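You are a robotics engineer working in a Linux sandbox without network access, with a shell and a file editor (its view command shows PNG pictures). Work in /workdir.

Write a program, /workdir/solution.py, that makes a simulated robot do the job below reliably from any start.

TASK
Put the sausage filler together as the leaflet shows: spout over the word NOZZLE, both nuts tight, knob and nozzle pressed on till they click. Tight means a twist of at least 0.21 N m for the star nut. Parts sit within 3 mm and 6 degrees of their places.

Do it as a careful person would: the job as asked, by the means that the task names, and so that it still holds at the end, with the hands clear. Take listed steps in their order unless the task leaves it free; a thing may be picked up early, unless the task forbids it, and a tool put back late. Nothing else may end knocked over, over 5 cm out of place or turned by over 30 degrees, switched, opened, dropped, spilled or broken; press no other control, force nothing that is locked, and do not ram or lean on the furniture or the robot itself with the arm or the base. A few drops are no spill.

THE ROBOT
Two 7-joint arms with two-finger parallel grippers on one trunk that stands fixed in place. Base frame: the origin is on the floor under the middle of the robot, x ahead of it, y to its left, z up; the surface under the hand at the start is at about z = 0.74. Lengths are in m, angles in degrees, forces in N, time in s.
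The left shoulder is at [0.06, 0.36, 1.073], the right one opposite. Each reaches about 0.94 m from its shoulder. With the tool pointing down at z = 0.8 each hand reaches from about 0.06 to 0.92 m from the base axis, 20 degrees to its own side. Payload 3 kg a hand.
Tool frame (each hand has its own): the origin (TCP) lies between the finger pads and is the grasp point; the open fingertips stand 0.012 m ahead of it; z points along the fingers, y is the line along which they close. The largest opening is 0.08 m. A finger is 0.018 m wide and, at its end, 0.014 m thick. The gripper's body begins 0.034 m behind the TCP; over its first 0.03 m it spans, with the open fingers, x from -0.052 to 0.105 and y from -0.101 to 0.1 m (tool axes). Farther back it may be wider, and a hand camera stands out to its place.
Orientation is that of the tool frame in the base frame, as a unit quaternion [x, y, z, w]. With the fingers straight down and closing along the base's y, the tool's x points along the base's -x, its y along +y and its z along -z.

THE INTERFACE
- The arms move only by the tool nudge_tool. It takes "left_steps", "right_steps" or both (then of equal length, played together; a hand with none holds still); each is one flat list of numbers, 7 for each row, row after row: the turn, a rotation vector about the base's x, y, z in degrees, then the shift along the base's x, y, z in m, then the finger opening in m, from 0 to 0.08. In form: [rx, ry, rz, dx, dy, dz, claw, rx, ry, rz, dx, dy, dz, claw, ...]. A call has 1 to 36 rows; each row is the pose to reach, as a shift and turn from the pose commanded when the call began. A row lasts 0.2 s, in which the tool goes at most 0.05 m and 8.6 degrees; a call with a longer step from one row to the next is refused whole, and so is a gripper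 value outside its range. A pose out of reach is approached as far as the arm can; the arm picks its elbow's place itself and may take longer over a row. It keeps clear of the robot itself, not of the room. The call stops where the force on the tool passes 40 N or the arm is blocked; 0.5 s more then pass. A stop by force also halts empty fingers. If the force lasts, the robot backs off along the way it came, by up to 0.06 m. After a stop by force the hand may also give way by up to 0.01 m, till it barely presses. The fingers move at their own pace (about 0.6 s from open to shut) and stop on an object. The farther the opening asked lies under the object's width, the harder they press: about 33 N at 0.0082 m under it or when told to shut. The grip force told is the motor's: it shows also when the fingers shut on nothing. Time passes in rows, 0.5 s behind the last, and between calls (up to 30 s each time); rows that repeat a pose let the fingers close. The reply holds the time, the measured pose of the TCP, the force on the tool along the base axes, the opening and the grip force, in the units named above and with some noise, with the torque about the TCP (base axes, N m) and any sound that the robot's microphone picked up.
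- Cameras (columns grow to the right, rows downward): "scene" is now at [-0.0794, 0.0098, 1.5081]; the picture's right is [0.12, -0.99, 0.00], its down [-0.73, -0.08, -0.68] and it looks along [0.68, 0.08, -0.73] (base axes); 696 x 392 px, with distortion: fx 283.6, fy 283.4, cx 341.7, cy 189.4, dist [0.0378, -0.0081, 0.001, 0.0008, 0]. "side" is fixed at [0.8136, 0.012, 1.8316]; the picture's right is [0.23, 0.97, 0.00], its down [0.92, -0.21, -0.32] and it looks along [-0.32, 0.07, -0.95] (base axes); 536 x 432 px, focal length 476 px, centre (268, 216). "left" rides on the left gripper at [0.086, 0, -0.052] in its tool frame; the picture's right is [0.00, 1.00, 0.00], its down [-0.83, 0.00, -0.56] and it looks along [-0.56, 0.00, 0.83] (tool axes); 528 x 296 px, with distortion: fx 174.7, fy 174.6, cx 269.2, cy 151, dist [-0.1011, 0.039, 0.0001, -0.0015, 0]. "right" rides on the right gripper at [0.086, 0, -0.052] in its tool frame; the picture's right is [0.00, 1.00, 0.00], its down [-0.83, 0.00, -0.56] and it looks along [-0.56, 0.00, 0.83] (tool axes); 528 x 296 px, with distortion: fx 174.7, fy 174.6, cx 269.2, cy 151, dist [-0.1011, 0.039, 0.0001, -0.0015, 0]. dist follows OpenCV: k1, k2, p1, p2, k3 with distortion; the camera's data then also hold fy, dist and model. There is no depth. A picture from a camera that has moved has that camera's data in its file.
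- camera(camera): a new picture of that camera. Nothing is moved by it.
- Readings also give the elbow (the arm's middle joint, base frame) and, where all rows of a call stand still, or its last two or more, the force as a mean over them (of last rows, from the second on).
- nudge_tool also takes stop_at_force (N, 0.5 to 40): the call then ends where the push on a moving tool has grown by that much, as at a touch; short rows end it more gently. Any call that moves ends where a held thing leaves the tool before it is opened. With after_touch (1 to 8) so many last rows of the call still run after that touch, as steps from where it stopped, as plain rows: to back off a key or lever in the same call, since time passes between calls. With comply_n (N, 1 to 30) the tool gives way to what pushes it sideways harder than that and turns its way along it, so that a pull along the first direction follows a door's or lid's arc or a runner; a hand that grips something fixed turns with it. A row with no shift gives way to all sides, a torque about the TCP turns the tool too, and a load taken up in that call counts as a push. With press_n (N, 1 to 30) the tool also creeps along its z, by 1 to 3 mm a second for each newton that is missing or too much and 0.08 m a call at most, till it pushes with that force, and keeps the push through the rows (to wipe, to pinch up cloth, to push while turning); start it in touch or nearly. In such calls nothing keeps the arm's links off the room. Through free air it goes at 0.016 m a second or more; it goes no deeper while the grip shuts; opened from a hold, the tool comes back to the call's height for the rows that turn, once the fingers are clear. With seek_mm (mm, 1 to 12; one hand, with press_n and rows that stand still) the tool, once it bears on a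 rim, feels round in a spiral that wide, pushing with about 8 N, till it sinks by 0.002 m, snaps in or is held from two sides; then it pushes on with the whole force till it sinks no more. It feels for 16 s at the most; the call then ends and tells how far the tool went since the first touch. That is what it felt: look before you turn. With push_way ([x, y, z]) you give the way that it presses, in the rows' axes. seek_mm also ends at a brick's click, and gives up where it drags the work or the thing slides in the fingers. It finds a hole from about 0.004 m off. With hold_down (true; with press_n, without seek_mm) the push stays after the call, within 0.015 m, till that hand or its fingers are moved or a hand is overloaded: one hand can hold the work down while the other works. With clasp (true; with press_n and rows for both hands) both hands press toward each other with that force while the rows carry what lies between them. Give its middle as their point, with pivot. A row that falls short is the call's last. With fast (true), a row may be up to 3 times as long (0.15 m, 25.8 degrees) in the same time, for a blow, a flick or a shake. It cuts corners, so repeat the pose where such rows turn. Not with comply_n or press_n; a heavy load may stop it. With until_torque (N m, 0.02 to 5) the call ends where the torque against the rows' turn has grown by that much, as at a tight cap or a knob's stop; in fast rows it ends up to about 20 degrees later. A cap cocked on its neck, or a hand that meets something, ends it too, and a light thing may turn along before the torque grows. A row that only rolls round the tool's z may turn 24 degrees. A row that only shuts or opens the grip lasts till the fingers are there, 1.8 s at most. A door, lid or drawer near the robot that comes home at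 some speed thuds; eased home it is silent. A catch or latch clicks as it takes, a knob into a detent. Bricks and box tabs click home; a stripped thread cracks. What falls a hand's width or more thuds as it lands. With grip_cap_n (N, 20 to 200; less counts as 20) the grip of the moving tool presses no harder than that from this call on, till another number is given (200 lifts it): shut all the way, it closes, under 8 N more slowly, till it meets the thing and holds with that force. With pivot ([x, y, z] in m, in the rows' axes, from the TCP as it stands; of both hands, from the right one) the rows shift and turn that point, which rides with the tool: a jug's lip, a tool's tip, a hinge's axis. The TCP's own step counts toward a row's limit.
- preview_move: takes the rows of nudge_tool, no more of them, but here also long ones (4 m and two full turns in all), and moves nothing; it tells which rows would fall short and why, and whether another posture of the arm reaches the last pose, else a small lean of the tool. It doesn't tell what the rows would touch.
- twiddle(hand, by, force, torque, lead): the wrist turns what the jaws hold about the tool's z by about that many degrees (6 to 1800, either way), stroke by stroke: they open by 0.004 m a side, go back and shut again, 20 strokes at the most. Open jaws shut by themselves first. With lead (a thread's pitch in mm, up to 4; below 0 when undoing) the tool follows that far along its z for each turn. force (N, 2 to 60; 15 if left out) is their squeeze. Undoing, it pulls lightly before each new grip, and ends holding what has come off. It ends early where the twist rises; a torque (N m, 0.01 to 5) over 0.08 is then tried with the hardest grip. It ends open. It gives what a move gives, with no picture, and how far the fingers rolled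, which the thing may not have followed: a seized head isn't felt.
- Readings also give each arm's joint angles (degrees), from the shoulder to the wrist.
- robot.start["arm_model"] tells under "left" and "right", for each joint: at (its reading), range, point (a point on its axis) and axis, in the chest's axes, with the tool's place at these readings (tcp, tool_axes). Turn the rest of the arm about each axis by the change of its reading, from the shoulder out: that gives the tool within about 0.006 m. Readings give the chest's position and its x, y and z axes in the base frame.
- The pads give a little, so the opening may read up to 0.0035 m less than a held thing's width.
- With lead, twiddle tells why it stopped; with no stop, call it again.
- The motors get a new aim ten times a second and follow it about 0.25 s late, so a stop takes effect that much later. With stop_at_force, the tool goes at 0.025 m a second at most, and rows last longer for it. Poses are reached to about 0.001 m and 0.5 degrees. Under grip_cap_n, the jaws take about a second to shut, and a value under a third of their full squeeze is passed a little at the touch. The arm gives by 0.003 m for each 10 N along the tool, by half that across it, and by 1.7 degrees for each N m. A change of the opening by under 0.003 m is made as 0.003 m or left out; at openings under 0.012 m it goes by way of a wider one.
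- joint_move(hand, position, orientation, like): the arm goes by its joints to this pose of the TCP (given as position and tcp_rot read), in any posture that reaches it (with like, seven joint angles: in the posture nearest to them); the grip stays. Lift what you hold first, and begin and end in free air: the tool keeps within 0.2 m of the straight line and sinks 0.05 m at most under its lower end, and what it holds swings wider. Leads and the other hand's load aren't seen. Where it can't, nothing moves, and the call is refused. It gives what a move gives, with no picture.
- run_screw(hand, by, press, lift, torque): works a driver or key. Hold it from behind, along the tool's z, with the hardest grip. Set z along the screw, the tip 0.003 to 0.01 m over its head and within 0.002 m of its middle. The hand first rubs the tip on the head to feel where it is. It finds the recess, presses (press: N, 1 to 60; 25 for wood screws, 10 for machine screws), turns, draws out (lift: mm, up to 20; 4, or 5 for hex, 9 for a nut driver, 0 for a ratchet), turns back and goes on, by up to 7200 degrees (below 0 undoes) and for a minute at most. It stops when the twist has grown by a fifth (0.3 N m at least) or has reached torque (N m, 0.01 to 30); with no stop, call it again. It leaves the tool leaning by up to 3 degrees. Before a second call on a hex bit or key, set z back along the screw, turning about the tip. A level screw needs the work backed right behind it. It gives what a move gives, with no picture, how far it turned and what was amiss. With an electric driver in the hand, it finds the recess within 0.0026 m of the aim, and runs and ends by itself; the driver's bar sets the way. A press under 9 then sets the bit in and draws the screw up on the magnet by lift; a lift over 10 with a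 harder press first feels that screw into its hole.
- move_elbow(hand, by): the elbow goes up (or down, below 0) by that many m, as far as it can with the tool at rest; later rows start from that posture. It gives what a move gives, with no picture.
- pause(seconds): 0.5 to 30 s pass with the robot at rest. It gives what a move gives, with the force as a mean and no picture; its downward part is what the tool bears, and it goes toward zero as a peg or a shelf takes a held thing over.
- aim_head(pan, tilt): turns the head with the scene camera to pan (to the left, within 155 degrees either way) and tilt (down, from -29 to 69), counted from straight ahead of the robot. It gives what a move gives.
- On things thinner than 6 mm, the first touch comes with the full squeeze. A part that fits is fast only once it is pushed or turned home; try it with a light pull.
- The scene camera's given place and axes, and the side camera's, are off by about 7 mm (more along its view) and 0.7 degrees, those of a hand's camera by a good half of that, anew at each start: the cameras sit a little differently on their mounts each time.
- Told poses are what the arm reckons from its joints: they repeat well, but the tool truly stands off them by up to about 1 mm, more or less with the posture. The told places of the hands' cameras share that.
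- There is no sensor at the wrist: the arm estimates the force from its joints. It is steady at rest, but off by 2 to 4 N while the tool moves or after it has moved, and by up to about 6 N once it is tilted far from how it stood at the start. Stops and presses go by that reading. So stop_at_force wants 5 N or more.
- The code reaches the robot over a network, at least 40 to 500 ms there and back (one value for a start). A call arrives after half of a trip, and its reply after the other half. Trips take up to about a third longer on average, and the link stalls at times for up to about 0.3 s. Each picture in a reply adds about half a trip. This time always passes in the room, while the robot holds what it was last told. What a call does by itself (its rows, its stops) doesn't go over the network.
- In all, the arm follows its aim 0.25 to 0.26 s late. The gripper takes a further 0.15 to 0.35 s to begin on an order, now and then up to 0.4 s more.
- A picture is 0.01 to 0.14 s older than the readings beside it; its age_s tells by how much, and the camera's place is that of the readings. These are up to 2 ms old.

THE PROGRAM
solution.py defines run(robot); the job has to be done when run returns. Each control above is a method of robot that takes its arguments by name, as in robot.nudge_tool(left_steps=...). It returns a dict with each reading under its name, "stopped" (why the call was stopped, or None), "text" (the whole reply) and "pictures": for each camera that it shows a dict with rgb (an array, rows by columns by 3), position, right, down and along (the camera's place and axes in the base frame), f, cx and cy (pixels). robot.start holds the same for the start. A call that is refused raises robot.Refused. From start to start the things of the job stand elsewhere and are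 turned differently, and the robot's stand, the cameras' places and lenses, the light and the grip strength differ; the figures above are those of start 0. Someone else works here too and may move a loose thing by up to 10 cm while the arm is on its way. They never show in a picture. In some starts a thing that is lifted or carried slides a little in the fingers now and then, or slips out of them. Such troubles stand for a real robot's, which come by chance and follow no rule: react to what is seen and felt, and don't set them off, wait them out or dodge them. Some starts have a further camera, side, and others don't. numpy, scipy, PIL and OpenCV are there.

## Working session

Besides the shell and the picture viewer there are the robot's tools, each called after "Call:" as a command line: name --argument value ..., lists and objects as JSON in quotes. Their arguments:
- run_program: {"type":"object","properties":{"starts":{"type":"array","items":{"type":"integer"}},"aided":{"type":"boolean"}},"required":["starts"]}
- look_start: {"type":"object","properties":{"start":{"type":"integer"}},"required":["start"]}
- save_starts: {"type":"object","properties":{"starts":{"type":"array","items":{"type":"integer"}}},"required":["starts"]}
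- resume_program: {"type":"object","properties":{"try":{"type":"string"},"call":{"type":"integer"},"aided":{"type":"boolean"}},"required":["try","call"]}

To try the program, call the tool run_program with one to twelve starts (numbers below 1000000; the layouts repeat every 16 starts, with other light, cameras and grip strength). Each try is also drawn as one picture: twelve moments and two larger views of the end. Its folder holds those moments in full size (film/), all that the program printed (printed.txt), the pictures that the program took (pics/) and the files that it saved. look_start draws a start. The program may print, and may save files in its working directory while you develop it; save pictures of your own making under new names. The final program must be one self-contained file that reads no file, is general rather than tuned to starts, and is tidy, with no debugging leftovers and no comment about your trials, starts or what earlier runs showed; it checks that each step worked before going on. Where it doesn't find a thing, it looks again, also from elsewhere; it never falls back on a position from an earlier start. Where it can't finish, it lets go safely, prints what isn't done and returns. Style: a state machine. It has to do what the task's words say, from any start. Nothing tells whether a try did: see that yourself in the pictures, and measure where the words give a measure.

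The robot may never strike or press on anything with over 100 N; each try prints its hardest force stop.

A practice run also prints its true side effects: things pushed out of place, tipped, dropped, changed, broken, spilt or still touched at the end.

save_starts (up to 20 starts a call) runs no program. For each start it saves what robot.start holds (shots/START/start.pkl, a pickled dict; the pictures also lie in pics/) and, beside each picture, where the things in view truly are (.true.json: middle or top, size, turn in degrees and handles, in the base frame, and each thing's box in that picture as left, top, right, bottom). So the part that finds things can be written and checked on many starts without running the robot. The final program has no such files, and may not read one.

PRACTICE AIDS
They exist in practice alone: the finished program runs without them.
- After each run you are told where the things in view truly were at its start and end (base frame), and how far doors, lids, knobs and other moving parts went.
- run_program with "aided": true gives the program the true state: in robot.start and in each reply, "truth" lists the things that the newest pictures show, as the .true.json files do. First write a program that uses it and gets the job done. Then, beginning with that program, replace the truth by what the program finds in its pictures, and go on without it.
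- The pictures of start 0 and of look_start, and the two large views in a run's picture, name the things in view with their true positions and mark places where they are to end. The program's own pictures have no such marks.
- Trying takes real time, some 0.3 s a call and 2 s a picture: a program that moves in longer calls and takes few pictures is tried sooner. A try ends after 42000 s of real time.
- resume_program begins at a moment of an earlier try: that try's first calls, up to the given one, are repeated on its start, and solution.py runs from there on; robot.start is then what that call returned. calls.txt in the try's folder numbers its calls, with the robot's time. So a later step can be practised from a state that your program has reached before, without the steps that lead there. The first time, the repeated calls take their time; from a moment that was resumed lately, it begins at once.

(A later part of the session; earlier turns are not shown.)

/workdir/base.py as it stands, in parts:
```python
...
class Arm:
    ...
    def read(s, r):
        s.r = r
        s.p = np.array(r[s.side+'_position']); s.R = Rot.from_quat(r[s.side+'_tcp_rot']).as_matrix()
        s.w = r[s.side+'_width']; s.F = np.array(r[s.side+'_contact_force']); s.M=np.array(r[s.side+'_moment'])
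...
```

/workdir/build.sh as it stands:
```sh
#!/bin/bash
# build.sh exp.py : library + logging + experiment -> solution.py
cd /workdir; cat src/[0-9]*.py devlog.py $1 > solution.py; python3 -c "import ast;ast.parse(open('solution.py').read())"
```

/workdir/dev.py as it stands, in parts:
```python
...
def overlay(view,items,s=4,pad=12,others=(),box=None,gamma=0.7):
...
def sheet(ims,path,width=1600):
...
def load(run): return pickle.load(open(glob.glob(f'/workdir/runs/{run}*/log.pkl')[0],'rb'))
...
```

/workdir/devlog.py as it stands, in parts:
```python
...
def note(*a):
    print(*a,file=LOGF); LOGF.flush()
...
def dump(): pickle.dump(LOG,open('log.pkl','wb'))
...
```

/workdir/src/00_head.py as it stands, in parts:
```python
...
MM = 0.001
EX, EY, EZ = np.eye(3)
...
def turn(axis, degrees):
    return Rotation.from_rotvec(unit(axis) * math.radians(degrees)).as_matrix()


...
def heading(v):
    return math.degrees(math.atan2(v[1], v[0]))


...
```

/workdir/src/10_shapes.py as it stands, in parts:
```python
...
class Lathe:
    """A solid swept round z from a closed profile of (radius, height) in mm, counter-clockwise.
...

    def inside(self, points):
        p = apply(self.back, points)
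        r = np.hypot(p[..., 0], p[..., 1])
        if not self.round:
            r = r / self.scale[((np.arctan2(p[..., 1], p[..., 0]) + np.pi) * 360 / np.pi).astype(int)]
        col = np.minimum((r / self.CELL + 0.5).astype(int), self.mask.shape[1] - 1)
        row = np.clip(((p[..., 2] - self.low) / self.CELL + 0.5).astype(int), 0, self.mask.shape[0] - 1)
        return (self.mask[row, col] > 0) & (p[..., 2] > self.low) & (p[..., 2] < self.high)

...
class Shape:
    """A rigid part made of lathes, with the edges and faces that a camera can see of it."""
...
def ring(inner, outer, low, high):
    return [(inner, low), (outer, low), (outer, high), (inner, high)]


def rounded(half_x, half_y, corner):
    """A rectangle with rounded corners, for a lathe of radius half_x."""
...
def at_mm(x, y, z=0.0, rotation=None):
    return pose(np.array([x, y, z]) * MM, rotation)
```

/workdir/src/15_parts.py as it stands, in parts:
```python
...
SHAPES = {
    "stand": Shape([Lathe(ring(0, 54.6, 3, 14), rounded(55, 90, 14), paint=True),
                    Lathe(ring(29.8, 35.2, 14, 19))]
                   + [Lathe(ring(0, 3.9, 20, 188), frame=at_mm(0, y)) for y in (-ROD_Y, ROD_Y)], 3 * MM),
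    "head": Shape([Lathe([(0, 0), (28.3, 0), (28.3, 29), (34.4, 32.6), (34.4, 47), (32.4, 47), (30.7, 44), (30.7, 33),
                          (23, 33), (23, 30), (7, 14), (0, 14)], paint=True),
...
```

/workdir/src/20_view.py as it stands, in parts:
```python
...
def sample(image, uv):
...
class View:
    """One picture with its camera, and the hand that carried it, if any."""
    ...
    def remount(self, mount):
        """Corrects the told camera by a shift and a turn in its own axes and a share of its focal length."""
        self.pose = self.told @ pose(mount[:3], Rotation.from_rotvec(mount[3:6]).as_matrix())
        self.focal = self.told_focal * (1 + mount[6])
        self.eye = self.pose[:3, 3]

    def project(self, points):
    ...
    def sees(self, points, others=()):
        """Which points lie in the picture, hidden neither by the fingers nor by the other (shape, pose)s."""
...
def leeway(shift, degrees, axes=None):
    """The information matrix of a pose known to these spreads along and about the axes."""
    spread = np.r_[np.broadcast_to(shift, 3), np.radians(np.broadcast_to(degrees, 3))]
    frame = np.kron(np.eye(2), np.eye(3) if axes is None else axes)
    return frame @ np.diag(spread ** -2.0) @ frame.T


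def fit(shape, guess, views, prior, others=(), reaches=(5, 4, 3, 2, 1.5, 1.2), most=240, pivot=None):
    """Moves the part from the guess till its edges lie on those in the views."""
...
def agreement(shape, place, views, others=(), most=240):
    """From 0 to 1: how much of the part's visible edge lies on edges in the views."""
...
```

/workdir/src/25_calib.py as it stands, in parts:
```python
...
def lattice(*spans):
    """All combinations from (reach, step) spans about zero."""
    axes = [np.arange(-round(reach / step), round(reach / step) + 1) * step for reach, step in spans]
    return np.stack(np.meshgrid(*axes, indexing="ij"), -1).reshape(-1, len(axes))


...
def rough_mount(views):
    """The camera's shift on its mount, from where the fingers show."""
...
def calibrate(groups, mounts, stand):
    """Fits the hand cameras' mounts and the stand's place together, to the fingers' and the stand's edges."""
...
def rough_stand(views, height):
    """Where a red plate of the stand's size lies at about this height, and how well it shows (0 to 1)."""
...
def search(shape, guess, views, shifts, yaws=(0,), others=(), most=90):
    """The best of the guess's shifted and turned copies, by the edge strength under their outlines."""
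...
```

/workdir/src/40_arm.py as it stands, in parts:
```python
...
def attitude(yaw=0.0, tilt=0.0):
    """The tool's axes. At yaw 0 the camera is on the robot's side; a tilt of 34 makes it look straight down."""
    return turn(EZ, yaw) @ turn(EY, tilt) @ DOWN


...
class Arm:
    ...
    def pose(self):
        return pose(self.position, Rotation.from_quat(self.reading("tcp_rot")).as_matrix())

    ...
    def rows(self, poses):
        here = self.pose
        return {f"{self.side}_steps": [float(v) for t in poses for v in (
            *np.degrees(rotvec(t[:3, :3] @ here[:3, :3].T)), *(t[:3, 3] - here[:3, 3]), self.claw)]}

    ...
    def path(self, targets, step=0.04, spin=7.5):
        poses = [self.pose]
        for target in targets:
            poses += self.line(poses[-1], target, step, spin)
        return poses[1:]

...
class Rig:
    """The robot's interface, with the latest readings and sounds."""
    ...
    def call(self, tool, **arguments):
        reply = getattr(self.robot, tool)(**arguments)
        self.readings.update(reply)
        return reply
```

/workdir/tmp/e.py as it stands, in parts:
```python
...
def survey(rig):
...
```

View /workdir/tmp/a.png

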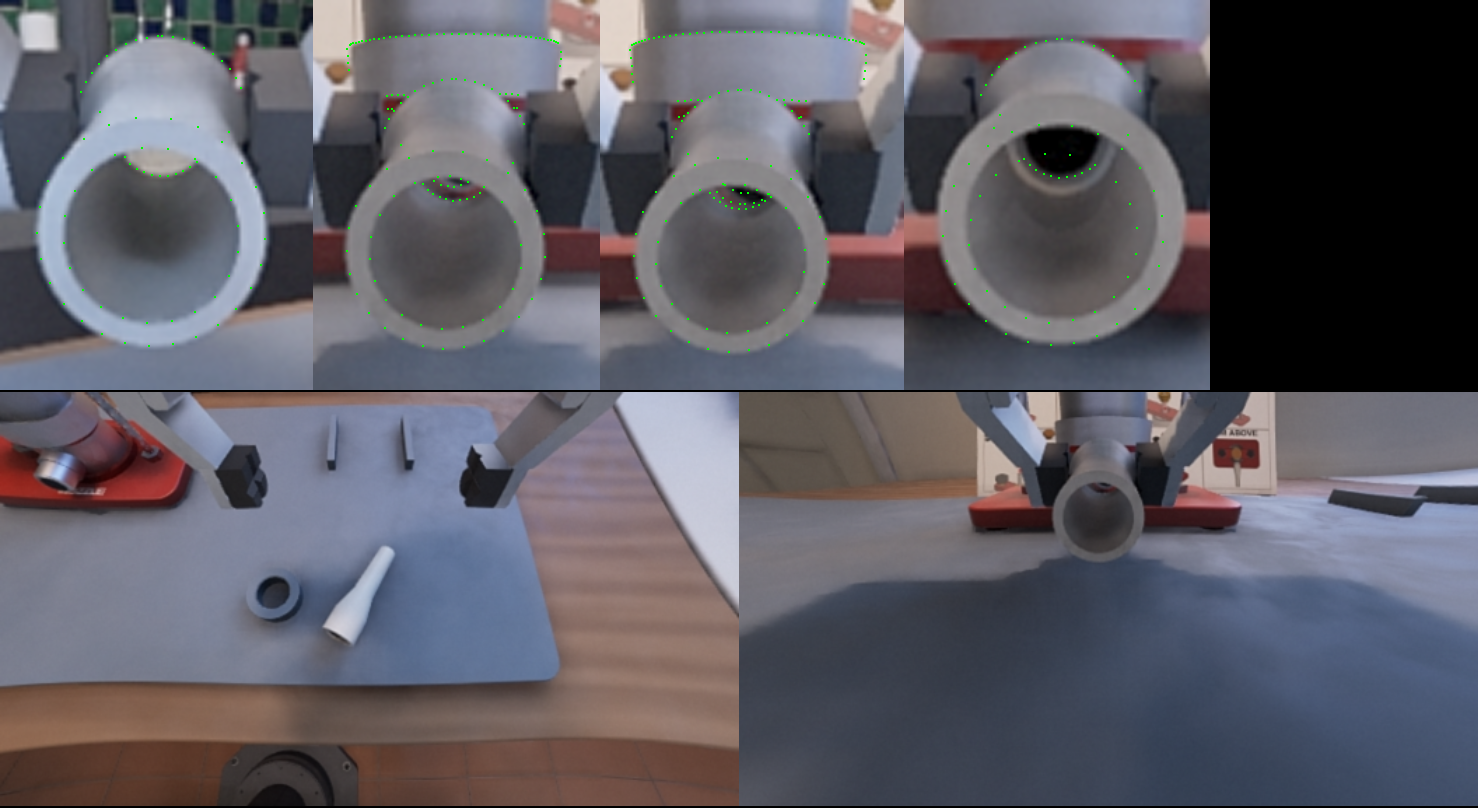

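```bash
cd /workdir && cat exp/survey.py t7.py && python3 - <<'E'
exec(open('/workdir/dev.py').read())
ims=[]
for k in range(8):
    L=pickle.load(open(f'runs/005_start{k}/log.pkl','rb')); 
    if k==0: print([ (e['side'],e['tag']) for e in L], L[0].keys())
    vs=[View(e['pic'],None,e['opening']) for e in L if e['side']!='scene']
    T=json.load(open(f'shots/{k}/pics/000_scene.true.json'))['things']; S=np.array([t for t in T if 'stand' in t['name']][0]['centre'])
    x,y=np.meshgrid(np.arange(0.25,-0.35,-0.002),np.arange(0.62,-0.62,-0.002),indexing='ij'); P=np.dstack([x+S[0],y+S[1],0*x+0.76])
    st=[];
    for v in vs:
        c=sample(v.rgb.astype(np.float32),v.project(P)); ok=v.sees(P.reshape(-1,3)).reshape(x.shape)&(np.linalg.norm(P-v.eye,axis=2)<0.5); c[~ok]=np.nan; st.append(c)
    im=np.nan_to_num(np.nanmedian(st,0)); ims.append((255*(im/255)**0.8).astype(np.uint8)[...,::-1])
    if k==0: cov=np.isfinite(np.array(st)[...,0]).sum(0)
ims[-1]=cv2.applyColorMap((cov*25).astype(np.uint8),cv2.COLORMAP_JET)
sheet(ims,'tmp/a.png',1300)
E
```

```text
def red_stand(views):
    out=[]
    for v in views:
        r,g,b=cv2.split(v.rgb.astype(np.float32))
        m=((r>1.7*g)&(r>1.5*b)&(b>0.75*g)&(r>50)).astype(np.uint8)
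        xs,ys=np.meshgrid(np.arange(0.2,1.0,0.004),np.arange(-0.6,0.6,0.004),indexing='ij')
        top=sample(m.astype(np.float32),v.project(np.dstack([xs,ys,np.full_like(xs,0.764)])))
        out.append(cv2.blur(top,(45,27))-0.7*cv2.blur(top,(65,47)))
    s=sum(out); i=np.unravel_index(s.argmax(),s.shape)
    return np.array([xs[i],ys[i],0.76])
def main(robot):
    rig=Rig(robot)
    S=red_stand([View(robot.start['pictures'][c]) for c in('scene','left','right')]); print(S)
    for A in rig.arms: A.move(pose([0.35,A.sign*0.5,1.12],attitude()))
    rig.call('camera',camera='scene')
    for A in rig.arms:
        g=A.sign
        for (x,y),yaw,tilt,d,w in [((-0.04,0.34),0,20,0.33,0.08),((0.02,0.36),45,15,0.33,0.05),((-0.08,0.28),-70,15,0.33,0.02),((0.02,0.08),-50,20,0.33,0.065),((-0.12,0.08),0,25,0.31,0.035),((0.0,0.12),0,0,0.37,0.08)]:
            s=A.move(looking_at(S+[x,g*y,0],attitude(g*yaw,tilt),d),claw=w,rest=2)
            if s: print(s)
            A.look()
        A.move(pose([0.35,A.sign*0.5,1.12],attitude()))
    A=rig.right
    for t in (pose([0.7,0.3,0.9],attitude()),pose([0.5,0,0.9],attitude(170)),pose([0.5,0,0.9],attitude(0,-80))):
        r=rig.call('preview_move',**A.rows(A.path([t],0.2,25))); note(r)
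from dev import *
q,X,NOM=pickle.load(open('tmp/fing3_0.02.pkl','rb')); sc=[1e3]*3+[57.3]*3+[100]
for s in range(8):
    L=pickle.load(open(f'runs/005_start{s}/log.pkl','rb')); t0=time.time()
    G=[[View(l['pic'],None,l['opening']) for l in L if l['side']==side] for side in('left','right')]
    c=[t for t in json.load(open(f'shots/{s}/pics/000_scene.true.json'))['things'] if 'stand' in t['name']][0]['centre']; c[2]=0.752
    P=pickle.load(open(f'shots/{s}/start.pkl','rb'))['pictures']
    sc0,st0=rough_stand([View(P[k]) for k in('scene','left','right')],0.766)
    M=[rough_mount(g[:3]) for g in G]
    for g,m in zip(G,M):
        for v in g: v.remount(m)
    vs=[g[i] for g in G for i in (3,4)]
    sc1,st=rough_stand(vs,0.766)
    st=search(SHAPES['stand'],st,vs,lattice((6*MM,2*MM),(6*MM,2*MM),(12*MM,3*MM)),(-4,-2,0,2,4))
    M,st=calibrate(G,M,st)
    print(s,round(sc0,2),((st0[:3,3]-c)*1e3).round(0),round(sc1,2),((st[:3,3]-c)*1e3).round(2),round(heading(st[:3,0]),2),'dM',np.abs((M-X[2*s:2*s+2])*sc).max(0).round(2),round(agreement(SHAPES['stand'],st,vs),2),round(time.time()-t0,1))
[('scene', ''), ('left', ''), ('left', ''), ('left', ''), ('left', ''), ('left', ''), ('left', ''), ('right', ''), ('right', ''), ('right', ''), ('right', ''), ('right', ''), ('right', '')] dict_keys(['tag', 'n', 'side', 'pic', 'tool', 'opening', 'mount', 'truth'])<stdin>:12: RuntimeWarning: All-NaN slice encountered
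```

View /workdir/tmp/a.png

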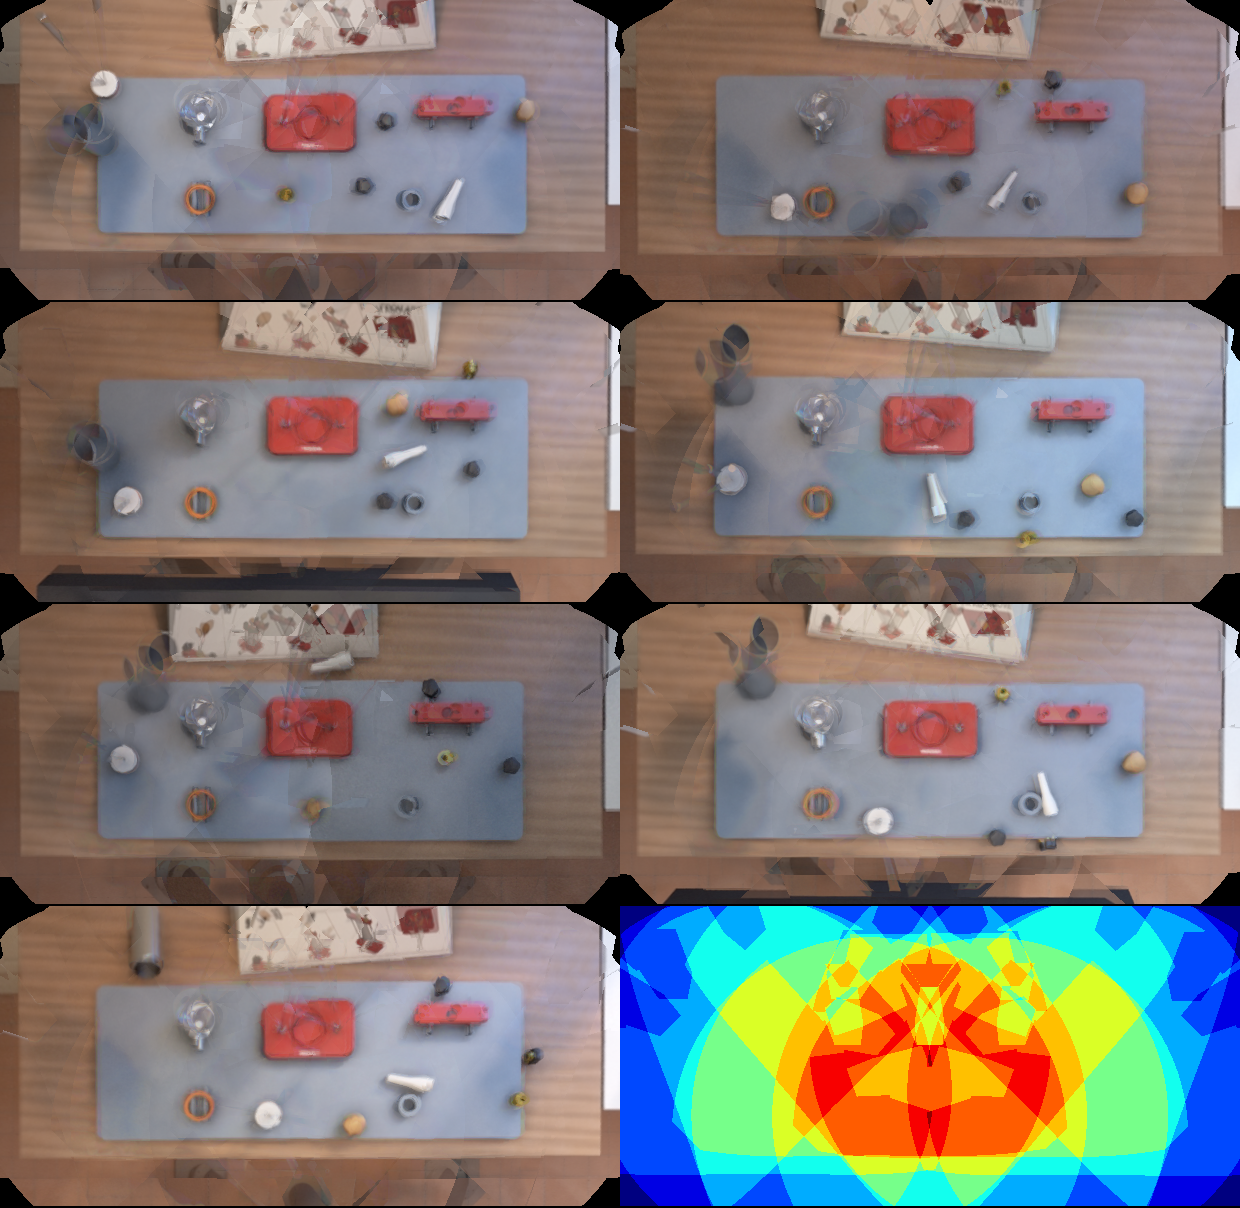

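```bash
cd /workdir && cat > exp/s2.py <<'E'
def main(robot):
    rig=Rig(robot); st,views=survey(rig); rig.call('camera',camera='scene')
    A=rig.right
    for t in (pose([0.7,0.3,0.9],attitude()),pose([0.5,0,0.9],attitude(0,-80))):
        r=rig.call('preview_move',**A.rows(A.path([t],0.2,25))); note({k:v for k,v in r.items()})
E
cat exp/common.py exp/s2.py > tmp/e.py; ./build.sh tmp/e.py
```

```text
(no output)
```

Call:
run_program --starts '[8,9,10,11,12,13,14,15]'

```text
start 8: the program ran to its end; ended at 49 s after 31 calls; force stops 0; side effects: none; picture: runs/012_start8/film.png
truly, at the start (base frame, m): outlet head middle [0.549, 0.25, 0.775], turned -90.0 degrees; sealing ring middle [0.395, 0.25, 0.762], turned -90.0 degrees; filler barrel middle [0.441, 0.136, 0.804], turned 12.0 degrees; plunger middle [0.33, 0.351, 0.835], turned 136.0 degrees; cross bar middle [0.57, -0.25, 0.772], turned -90.0 degrees; guide bush middle [0.314, 0.121, 0.751], turned -18.0 degrees; star nut middle [0.36, -0.275, 0.763], turned -35.0 degrees; star nut middle [0.502, -0.359, 0.763], turned -46.0 degrees; plunger knob middle [0.627, -0.14, 0.767], turned 164.0 degrees; filling nozzle middle [0.387, 0.03, 0.763], turned -26.0 degrees; leaflet middle [0.824, 0.043, 0.873], turned -80.0 degrees; filler stand middle [0.545, 0.03, 0.846], turned -90.0 degrees; grey chopping board middle [0.485, 0.03, 0.753], turned -90.0 degrees
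truly, at the end (base frame, m): outlet head middle [0.549, 0.25, 0.775], turned -90.0 degrees; sealing ring middle [0.395, 0.25, 0.762], turned -90.0 degrees; filler barrel middle [0.441, 0.136, 0.804], turned 12.0 degrees; plunger middle [0.33, 0.351, 0.835], turned 136.0 degrees; cross bar middle [0.57, -0.25, 0.772], turned -90.0 degrees; guide bush middle [0.314, 0.121, 0.751], turned -18.0 degrees; star nut middle [0.36, -0.275, 0.763], turned -35.0 degrees; star nut middle [0.502, -0.359, 0.763], turned -46.0 degrees; plunger knob middle [0.627, -0.14, 0.767], turned 164.0 degrees; filling nozzle middle [0.387, 0.03, 0.763], turned -26.0 degrees; pepper pot middle [0.455, -0.655, 0.773], turned -90.0 degrees; salt pot middle [0.455, -0.735, 0.773], turned -90.0 degrees

start 9: the program ran to its end; ended at 48 s after 31 calls; force stops 0; side effects: none; picture: runs/012_start9/film.png
truly, at the start (base frame, m): outlet head middle [0.549, 0.2, 0.775], turned -90.0 degrees; sealing ring middle [0.395, 0.2, 0.762], turned -90.0 degrees; filler barrel middle [0.58, 0.4, 0.804], turned -52.0 degrees; plunger middle [0.546, 0.301, 0.835], turned -127.0 degrees; cross bar middle [0.57, -0.3, 0.772], turned -90.0 degrees; guide bush middle [0.382, 0.105, 0.762], turned -173.0 degrees; star nut middle [0.441, -0.3, 0.763], turned -56.0 degrees; star nut middle [0.522, -0.427, 0.763], turned -158.0 degrees; plunger knob middle [0.352, -0.165, 0.767], turned 3.0 degrees; filling nozzle middle [0.487, -0.158, 0.763], turned -106.0 degrees; filler stand middle [0.545, -0.02, 0.846], turned -90.0 degrees; grey chopping board middle [0.485, -0.02, 0.753], turned -90.0 degrees; leaflet middle [0.799, -0.012, 0.873], turned -100.0 degrees
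truly, at the end (base frame, m): outlet head middle [0.549, 0.2, 0.775], turned -90.0 degrees; sealing ring middle [0.395, 0.2, 0.762], turned -90.0 degrees; filler barrel middle [0.58, 0.4, 0.804], turned -52.0 degrees; plunger middle [0.546, 0.301, 0.835], turned -127.0 degrees; cross bar middle [0.57, -0.3, 0.772], turned -90.0 degrees; guide bush middle [0.382, 0.105, 0.762], turned -173.0 degrees; star nut middle [0.441, -0.3, 0.763], turned -56.0 degrees; star nut middle [0.522, -0.427, 0.763], turned -158.0 degrees; plunger knob middle [0.352, -0.165, 0.767], turned 3.0 degrees; filling nozzle middle [0.487, -0.158, 0.763], turned -106.0 degrees; pepper pot middle [0.455, -0.705, 0.773], turned -90.0 degrees; salt pot middle [0.455, -0.785, 0.773], turned -90.0 degrees

start 10: the program ran to its end; ended at 51 s after 31 calls; force stops 0; side effects: none; picture: runs/012_start10/film.png
truly, at the start (base frame, m): outlet head middle [0.499, 0.35, 0.775], turned -90.0 degrees; sealing ring middle [0.345, 0.35, 0.762], turned -90.0 degrees; filler barrel middle [0.484, 0.54, 0.804], turned -126.0 degrees; plunger middle [0.36, 0.252, 0.835], turned -35.0 degrees; cross bar middle [0.52, -0.15, 0.772], turned -90.0 degrees; guide bush middle [0.468, -0.015, 0.762], turned 122.0 degrees; star nut middle [0.358, -0.299, 0.763], turned 144.0 degrees; star nut middle [0.606, -0.21, 0.754], turned -36.0 degrees; plunger knob middle [0.367, -0.222, 0.767], turned -132.0 degrees; filling nozzle middle [0.439, -0.091, 0.762], turned -64.0 degrees; filler stand middle [0.495, 0.13, 0.846], turned -90.0 degrees; grey chopping board middle [0.435, 0.13, 0.753], turned -90.0 degrees; leaflet middle [0.764, 0.119, 0.873], turned -88.0 degrees
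truly, at the end (base frame, m): outlet head middle [0.499, 0.35, 0.775], turned -90.0 degrees; sealing ring middle [0.345, 0.35, 0.762], turned -90.0 degrees; filler barrel middle [0.484, 0.54, 0.804], turned -126.0 degrees; plunger middle [0.36, 0.252, 0.835], turned -35.0 degrees; cross bar middle [0.52, -0.15, 0.772], turned -90.0 degrees; guide bush middle [0.468, -0.015, 0.762], turned 122.0 degrees; star nut middle [0.358, -0.299, 0.763], turned 144.0 degrees; star nut middle [0.606, -0.21, 0.754], turned -36.0 degrees; plunger knob middle [0.367, -0.222, 0.767], turned -132.0 degrees; filling nozzle middle [0.439, -0.091, 0.762], turned -64.0 degrees; pepper pot middle [0.405, -0.555, 0.773], turned -90.0 degrees; salt pot middle [0.405, -0.635, 0.773], turned -90.0 degrees

start 11: the program ran to its end; ended at 47 s after 31 calls; force stops 0; side effects: none; picture: runs/012_start11/film.png
truly, at the start (base frame, m): outlet head middle [0.499, 0.25, 0.775], turned -90.0 degrees; sealing ring middle [0.345, 0.25, 0.762], turned -90.0 degrees; filler barrel middle [0.422, 0.386, 0.804], turned 117.0 degrees; plunger middle [0.317, 0.419, 0.835], turned -132.0 degrees; cross bar middle [0.52, -0.25, 0.772], turned -90.0 degrees; guide bush middle [0.262, -0.273, 0.751], turned 105.0 degrees; star nut middle [0.403, -0.314, 0.763], turned 167.0 degrees; star nut middle [0.321, -0.079, 0.763], turned -140.0 degrees; plunger knob middle [0.476, -0.373, 0.767], turned -55.0 degrees; filling nozzle middle [0.653, -0.057, 0.751], turned 176.0 degrees; leaflet middle [0.761, 0.076, 0.873], turned -87.0 degrees; filler stand middle [0.495, 0.03, 0.846], turned -90.0 degrees; grey chopping board middle [0.435, 0.03, 0.753], turned -90.0 degrees
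truly, at the end (base frame, m): outlet head middle [0.499, 0.25, 0.775], turned -90.0 degrees; sealing ring middle [0.345, 0.25, 0.762], turned -90.0 degrees; filler barrel middle [0.422, 0.386, 0.804], turned 117.0 degrees; plunger middle [0.317, 0.419, 0.835], turned -132.0 degrees; cross bar middle [0.52, -0.25, 0.772], turned -90.0 degrees; guide bush middle [0.262, -0.273, 0.751], turned 105.0 degrees; star nut middle [0.403, -0.314, 0.763], turned 167.0 degrees; star nut middle [0.321, -0.079, 0.763], turned -140.0 degrees; plunger knob middle [0.476, -0.373, 0.767], turned -55.0 degrees; filling nozzle middle [0.653, -0.057, 0.751], turned 176.0 degrees; pepper pot middle [0.405, -0.655, 0.773], turned -90.0 degrees; salt pot middle [0.405, -0.735, 0.773], turned -90.0 degrees

start 12: the program ran to its end; ended at 49 s after 31 calls; force stops 0; side effects: none; picture: runs/012_start12/film.png
truly, at the start (base frame, m): outlet head middle [0.549, 0.35, 0.775], turned -90.0 degrees; sealing ring middle [0.395, 0.35, 0.762], turned -90.0 degrees; filler barrel middle [0.389, 0.247, 0.804], turned 45.0 degrees; plunger middle [0.608, 0.522, 0.835], turned -66.0 degrees; cross bar middle [0.57, -0.15, 0.772], turned -90.0 degrees; guide bush middle [0.367, 0.002, 0.762], turned -125.0 degrees; star nut middle [0.643, -0.189, 0.763], turned 88.0 degrees; star nut middle [0.463, -0.084, 0.763], turned -81.0 degrees; plunger knob middle [0.499, -0.195, 0.767], turned 25.0 degrees; filling nozzle middle [0.625, -0.134, 0.763], turned -127.0 degrees; filler stand middle [0.545, 0.13, 0.846], turned -90.0 degrees; grey chopping board middle [0.485, 0.13, 0.753], turned -90.0 degrees; leaflet middle [0.793, 0.142, 0.873], turned -96.0 degrees
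truly, at the end (base frame, m): outlet head middle [0.549, 0.35, 0.775], turned -90.0 degrees; sealing ring middle [0.395, 0.35, 0.762], turned -90.0 degrees; filler barrel middle [0.389, 0.247, 0.804], turned 45.0 degrees; plunger middle [0.608, 0.522, 0.835], turned -66.0 degrees; cross bar middle [0.57, -0.15, 0.772], turned -90.0 degrees; guide bush middle [0.367, 0.002, 0.762], turned -125.0 degrees; star nut middle [0.643, -0.189, 0.763], turned 88.0 degrees; star nut middle [0.463, -0.084, 0.763], turned -81.0 degrees; plunger knob middle [0.499, -0.195, 0.767], turned 25.0 degrees; filling nozzle middle [0.625, -0.134, 0.763], turned -127.0 degrees; pepper pot middle [0.455, -0.555, 0.773], turned -90.0 degrees; salt pot middle [0.455, -0.635, 0.773], turned -90.0 degrees

start 13: the program ran to its end; ended at 53 s after 31 calls; force stops 0; side effects: none; picture: runs/012_start13/film.png
truly, at the start (base frame, m): outlet head middle [0.649, 0.25, 0.775], turned -90.0 degrees; sealing ring middle [0.495, 0.25, 0.762], turned -90.0 degrees; filler barrel middle [0.511, 0.54, 0.769], turned 2.0 degrees; plunger middle [0.742, 0.323, 0.835], turned -19.0 degrees; cross bar middle [0.67, -0.25, 0.772], turned -90.0 degrees; guide bush middle [0.444, -0.215, 0.762], turned -119.0 degrees; star nut middle [0.526, 0.057, 0.763], turned -26.0 degrees; star nut middle [0.722, -0.144, 0.763], turned -76.0 degrees; plunger knob middle [0.456, -0.105, 0.767], turned -23.0 degrees; filling nozzle middle [0.465, 0.09, 0.763], turned -152.0 degrees; filler stand middle [0.645, 0.03, 0.846], turned -90.0 degrees; grey chopping board middle [0.585, 0.03, 0.753], turned -90.0 degrees; leaflet middle [0.901, -0.03, 0.873], turned -97.0 degrees
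truly, at the end (base frame, m): outlet head middle [0.649, 0.25, 0.775], turned -90.0 degrees; sealing ring middle [0.495, 0.25, 0.762], turned -90.0 degrees; filler barrel middle [0.511, 0.54, 0.769], turned 2.0 degrees; plunger middle [0.742, 0.323, 0.835], turned -19.0 degrees; cross bar middle [0.67, -0.25, 0.772], turned -90.0 degrees; guide bush middle [0.444, -0.215, 0.762], turned -119.0 degrees; star nut middle [0.526, 0.057, 0.763], turned -26.0 degrees; star nut middle [0.722, -0.144, 0.763], turned -76.0 degrees; plunger knob middle [0.456, -0.105, 0.767], turned -23.0 degrees; filling nozzle middle [0.465, 0.09, 0.763], turned -152.0 degrees; pepper pot middle [0.555, -0.655, 0.773], turned -90.0 degrees

start 14: the program ran to its end; ended at 48 s after 31 calls; force stops 0; side effects: none; picture: runs/012_start14/film.png
truly, at the start (base frame, m): outlet head middle [0.599, 0.25, 0.775], turned -90.0 degrees; sealing ring middle [0.445, 0.25, 0.762], turned -90.0 degrees; filler barrel middle [0.762, 0.375, 0.769], turned 87.0 degrees; plunger middle [0.383, 0.383, 0.835], turned 160.0 degrees; cross bar middle [0.62, -0.25, 0.772], turned -90.0 degrees; guide bush middle [0.661, -0.137, 0.762], turned -47.0 degrees; star nut middle [0.379, 0.015, 0.763], turned -139.0 degrees; star nut middle [0.476, -0.047, 0.763], turned 155.0 degrees; plunger knob middle [0.458, 0.019, 0.767], turned 92.0 degrees; filling nozzle middle [0.451, 0.161, 0.762], turned -122.0 degrees; filler stand middle [0.595, 0.03, 0.846], turned -90.0 degrees; grey chopping board middle [0.535, 0.03, 0.753], turned -90.0 degrees
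truly, at the end (base frame, m): outlet head middle [0.599, 0.25, 0.775], turned -90.0 degrees; sealing ring middle [0.445, 0.25, 0.762], turned -90.0 degrees; filler barrel middle [0.762, 0.375, 0.769], turned 87.0 degrees; plunger middle [0.383, 0.383, 0.835], turned 160.0 degrees; cross bar middle [0.62, -0.25, 0.772], turned -90.0 degrees; guide bush middle [0.661, -0.137, 0.762], turned -47.0 degrees; star nut middle [0.379, 0.015, 0.763], turned -139.0 degrees; star nut middle [0.476, -0.047, 0.763], turned 155.0 degrees; plunger knob middle [0.458, 0.019, 0.767], turned 92.0 degrees; filling nozzle middle [0.451, 0.161, 0.762], turned -122.0 degrees; pepper pot middle [0.505, -0.655, 0.773], turned -90.0 degrees; salt pot middle [0.505, -0.735, 0.773], turned -90.0 degrees

start 15: the program ran to its end; ended at 56 s after 31 calls; force stops 0; side effects: none; picture: runs/012_start15/film.png
truly, at the start (base frame, m): outlet head middle [0.549, 0.25, 0.775], turned -90.0 degrees; sealing ring middle [0.395, 0.25, 0.762], turned -90.0 degrees; filler barrel middle [0.327, 0.365, 0.804], turned -162.0 degrees; plunger middle [0.607, 0.4, 0.835], turned -160.0 degrees; cross bar middle [0.57, -0.25, 0.772], turned -90.0 degrees; guide bush middle [0.444, 0.149, 0.762], turned 153.0 degrees; star nut middle [0.417, -0.223, 0.763], turned -29.0 degrees; star nut middle [0.314, -0.22, 0.752], turned 129.0 degrees; plunger knob middle [0.439, 0.014, 0.767], turned 79.0 degrees; filling nozzle middle [0.634, 0.056, 0.762], turned 62.0 degrees; filler stand middle [0.545, 0.03, 0.846], turned -90.0 degrees; leaflet middle [0.798, -0.02, 0.873], turned -86.0 degrees; grey chopping board middle [0.485, 0.03, 0.753], turned -90.0 degrees
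truly, at the end (base frame, m): outlet head middle [0.549, 0.25, 0.775], turned -90.0 degrees; sealing ring middle [0.395, 0.25, 0.762], turned -90.0 degrees; filler barrel middle [0.327, 0.365, 0.804], turned -162.0 degrees; plunger middle [0.607, 0.4, 0.835], turned -160.0 degrees; cross bar middle [0.57, -0.25, 0.772], turned -90.0 degrees; guide bush middle [0.444, 0.149, 0.762], turned 153.0 degrees; star nut middle [0.417, -0.223, 0.763], turned -29.0 degrees; star nut middle [0.314, -0.22, 0.752], turned 129.0 degrees; plunger knob middle [0.439, 0.014, 0.767], turned 79.0 degrees; filling nozzle middle [0.634, 0.056, 0.762], turned 62.0 degrees; pepper pot middle [0.455, -0.655, 0.773], turned -90.0 degrees; salt pot middle [0.455, -0.735, 0.773], turned -90.0 degrees
```

```bash
cd /workdir
tail -2 runs/012_start8/log.txt | cut -c1-900; grep preview runs/012_start8/log.txt | cut -c1-420
cat >> dev.py <<'E'
def truths(k):
    T={}
    out=[]
    for f in sorted(glob.glob(f'/workdir/shots/{k}/pics/*.true.json')):
        for t in json.load(open(f))['things']:
            key=(t['name'],tuple(t['centre']))
            if key not in T: T[key]=1; out.append(t)
    return out
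def surveys(k):
    M,st=pickle.load(open('/workdir/tmp/surveys.pkl','rb'))[k]
    L=pickle.load(open(f'/workdir/runs/{"005" if k<8 else "012"}_start{k}/log.pkl','rb'))
    return [View(l['pic'],M[l['side']=='right'],l['opening']) for l in L if l['side']!='scene'],st
def ortho(vs,S,z=0.76,cell=0.002,xr=(0.25,-0.35),yr=(0.62,-0.62)):
    import warnings; warnings.simplefilter('ignore')
    x,y=np.meshgrid(np.arange(*xr,-cell),np.arange(*yr,-cell),indexing='ij'); P=np.dstack([x+S[0],y+S[1],0*x+z]); st=[]
    for v in vs:
        c=sample(v.rgb.astype(np.float32),v.project(P)); ok=v.sees(P.reshape(-1,3)).reshape(x.shape)&(np.linalg.norm(P-v.eye,axis=2)<0.5); c[~ok]=np.nan; st.append(c)
    return (255*(np.nan_to_num(np.nanmedian(st,0))/255)**0.8).astype(np.uint8)[...,::-1]
E
python3 - <<'E'
exec(open('/workdir/dev.py').read())
out={}; ims=[]
for s in range(16):
    L=pickle.load(open(f'runs/{"005" if s<8 else "012"}_start{s}/log.pkl','rb'))
    G=[[View(l['pic'],None,l['opening']) for l in L if l['side']==side] for side in('left','right')]
    c=[t for t in truths(s) if 'stand' in t['name']][0]['centre']; c[2]=0.752
    M=[rough_mount(g[:3]) for g in G]
    for g,m in zip(G,M):
        for v in g: v.remount(m)
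    vs=[g[i] for g in G for i in (3,4)]
    sc1,st=rough_stand(vs,0.766)
    st=search(SHAPES['stand'],st,vs,lattice((6*MM,2*MM),(6*MM,2*MM),(12*MM,3*MM)),(-4,-2,0,2,4))
    M,st=calibrate(G,M,st); out[s]=(M,st)
    print(s,((st[:3,3]-c)*1e3).round(1),round(heading(st[:3,0]),2),round(agreement(SHAPES['stand'],st,vs),2),end=' | ')
    if s>=8: ims.append(ortho(G[0]+G[1],st[:3,3],0.757))
pickle.dump(out,open('tmp/surveys.pkl','wb')); sheet(ims,'tmp/a.png',1300)
E
```

```text
#31 preview right every row is in reach
{'stopped': None, 'text': 'every row is in reach', 'every row is in reach': '', 'pictures': {}}
#30 preview right right hand would fall short: row 5 (row 5: the arm is stretched; short by 0.128 m and 0.0 degrees; no clear posture reaches the last pose from here)
#31 preview right every row is in reach
0 [ 0.4 -1.1 -0.6] 0.01 0.57 | 1 [-0.3 -0.2  0.8] -0.11 0.54 | 2 [ 0.3 -1.1 -0.8] -0.11 0.5 | 3 [ 1.3  0.5 -0.5] 0.09 0.55 | 4 [-0.4 -0.4  1.1] 0.08 0.54 | 5 [ 0.4 -0.1 -0.2] 0.12 0.52 | 6 [-0.5  0.5 -0.2] -0.03 0.49 | 7 [-1.1  0.3 -1.3] 0.15 0.48 | 8 [-0.2 -0.8 -0.2] -0.08 0.45 | 9 [ 0.3  0.4 -0.7] 0.21 0.5 | 10 [-0.2  0.5  0.1] 0.05 0.51 | 11 [-0.4  0.   0.2] -0.04 0.51 | 12 [-0.6  0.4 -0.7] 0.1 0.51 | 13 [ 0.7 -0.4 -0.8] -0.01 0.54 | 14 [-0.9 -0.7 -0.1] 0.02 0.53 | 15 [-0.6  0.4  0. ] 0.01 0.53 | 
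```

View /workdir/tmp/a.png

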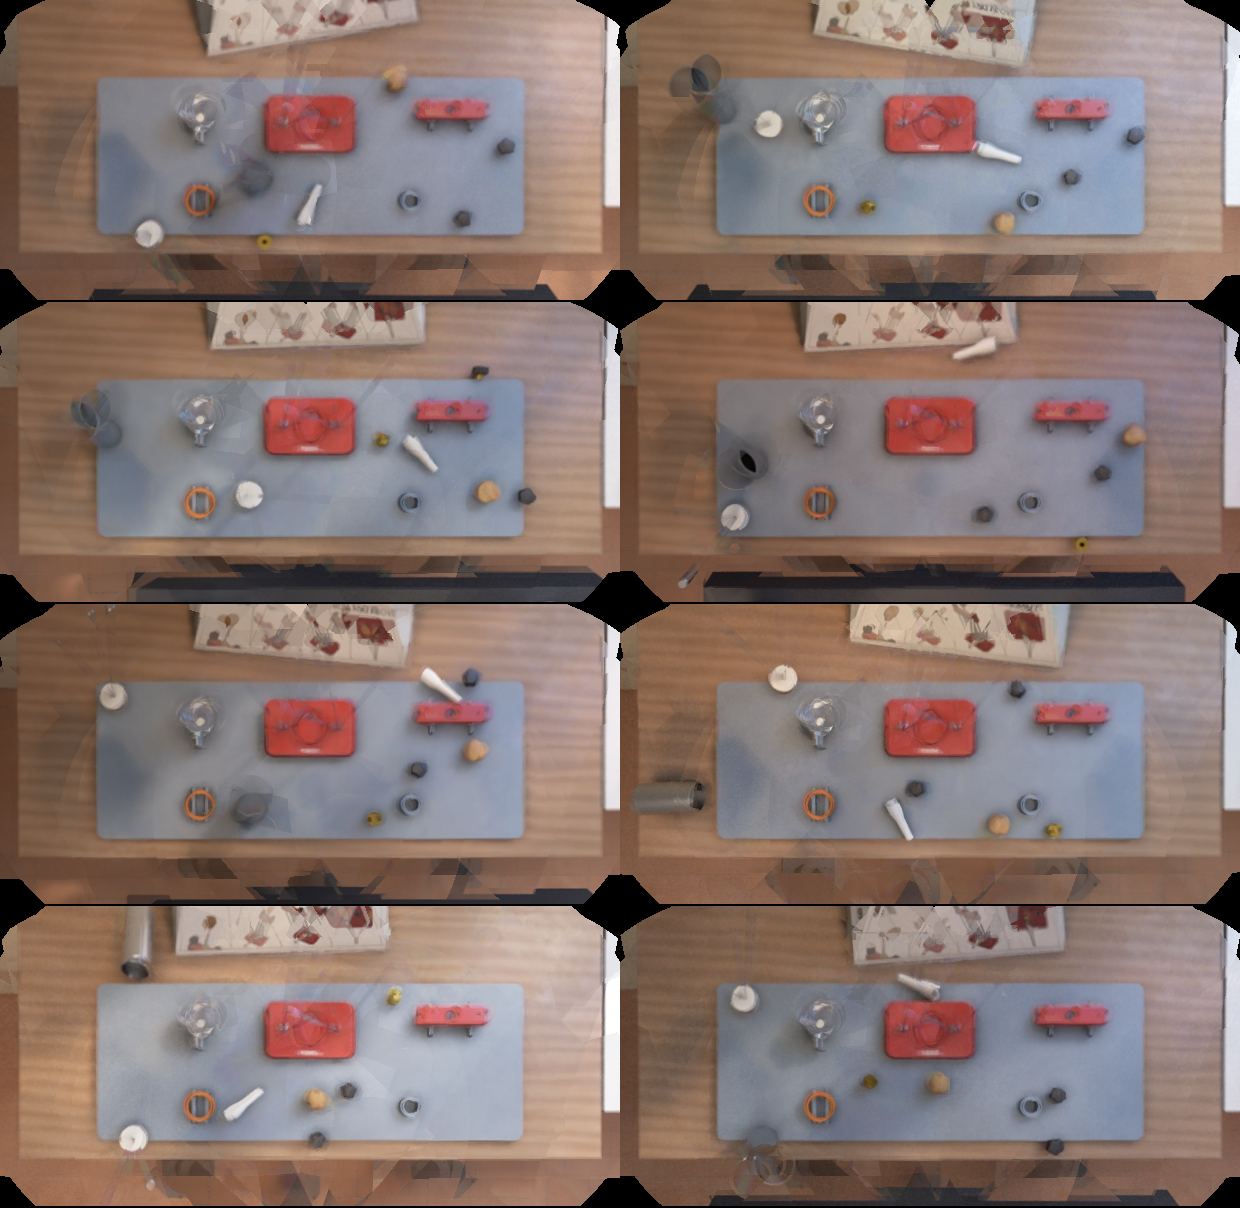

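```bash
cd /workdir
python3 - <<'E'
s=open('/workdir/src/15_parts.py').read()
s=s.rstrip()[:-1]+'''    "holder": Shape([Lathe(ring(13, 20, 0, 10))]),
    "board": Shape([Lathe(ring(0, 160, -12, 0), rounded(160, 430, 14))], 8 * MM),
    "leaflet": Shape([Lathe(ring(0, 1, -210, 210), [(96.5, -88), (0, 177), (-96.5, -88)],
                            at_mm(0, 0, 88, turn(EX, 90)))], 8 * MM),
}

'''
open('/workdir/src/15_parts.py','w').write(s)
s=open('/workdir/src/10_shapes.py').read()
print(s[s.index('        cells = '):s.index('    def inside')])
E
cat > t10.py <<'E'
exec(open('/workdir/dev.py').read())
ims=[]
for k in range(16):
    vs,st=surveys(k); T=truths(k); t0=time.time()
    b=[t for t in T if 'chopping' in t['name']][0]; lf=[t for t in T if 'leaflet' in t['name']]
    B=fit(SHAPES['board'],pose([*b['centre'][:2],st[2,3]]),vs,leeway([.01,.01,.002],[0.01,0.01,2]))
    o=f"{k} board {np.round((B[:3,3]-[*b['centre'][:2],0.752])*1e3,1)} {heading(B[:3,0]):.2f} {agreement(SHAPES['board'],B,vs):.2f}"
    g=B@at_mm(330,0,-12); near=[vs[i] for i in (3,4,5,9,10,11)]
    Lf=search(SHAPES['leaflet'],g,near[::2]+near[-1:],lattice((0.08,0.004),(0.12,0.006),(0,1)),range(-16,17,2),most=60)
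    Lf=fit(SHAPES['leaflet'],Lf,near,leeway([.01,.01,.001],[0.1,0.1,2]))
    if lf: o+=f" leaf {np.round((Lf[:3,3]-[*lf[0]['centre'][:2],0.74])*1e3,1)} {heading(Lf[:3,0])-lf[0]['yaw']-90:.1f}"
    print(o,f"{agreement(SHAPES['leaflet'],Lf,near):.2f} {time.time()-t0:.1f}")
    if k in(0,4): 
        for i in(3,5): ims.append(overlay(vs[i],[(SHAPES['leaflet'],Lf),(SHAPES['board'],B)],s=1.4,box=(0,0,528,296)))
sheet(ims,'tmp/a.png',1500)
E
python3 t10.py
```

```text
        cells = np.round((self.profile - [0, self.low]) / self.CELL).astype(np.int32)
        self.mask = np.zeros((cells[:, 1].max() + 1, cells[:, 0].max() + 2), np.uint8)
        cv2.fillPoly(self.mask, [cells], 1)

Traceback (most recent call last):
  File "/workdir/t10.py", line 4, in <module>
    vs,st=surveys(k); T=truths(k); t0=time.time()
          ~~~~~~~^^^
  File "<string>", line 67, in surveys
  File "<string>", line 283, in __init__
  File "<string>", line 287, in remount
  File "scipy/spatial/transform/_rotation.pyx", line 1280, in scipy.spatial.transform._rotation.Rotation.from_rotvec
ValueError: Expected `rot_vec` to have shape (3,) or (N, 3), got (0, 2, 7)
```

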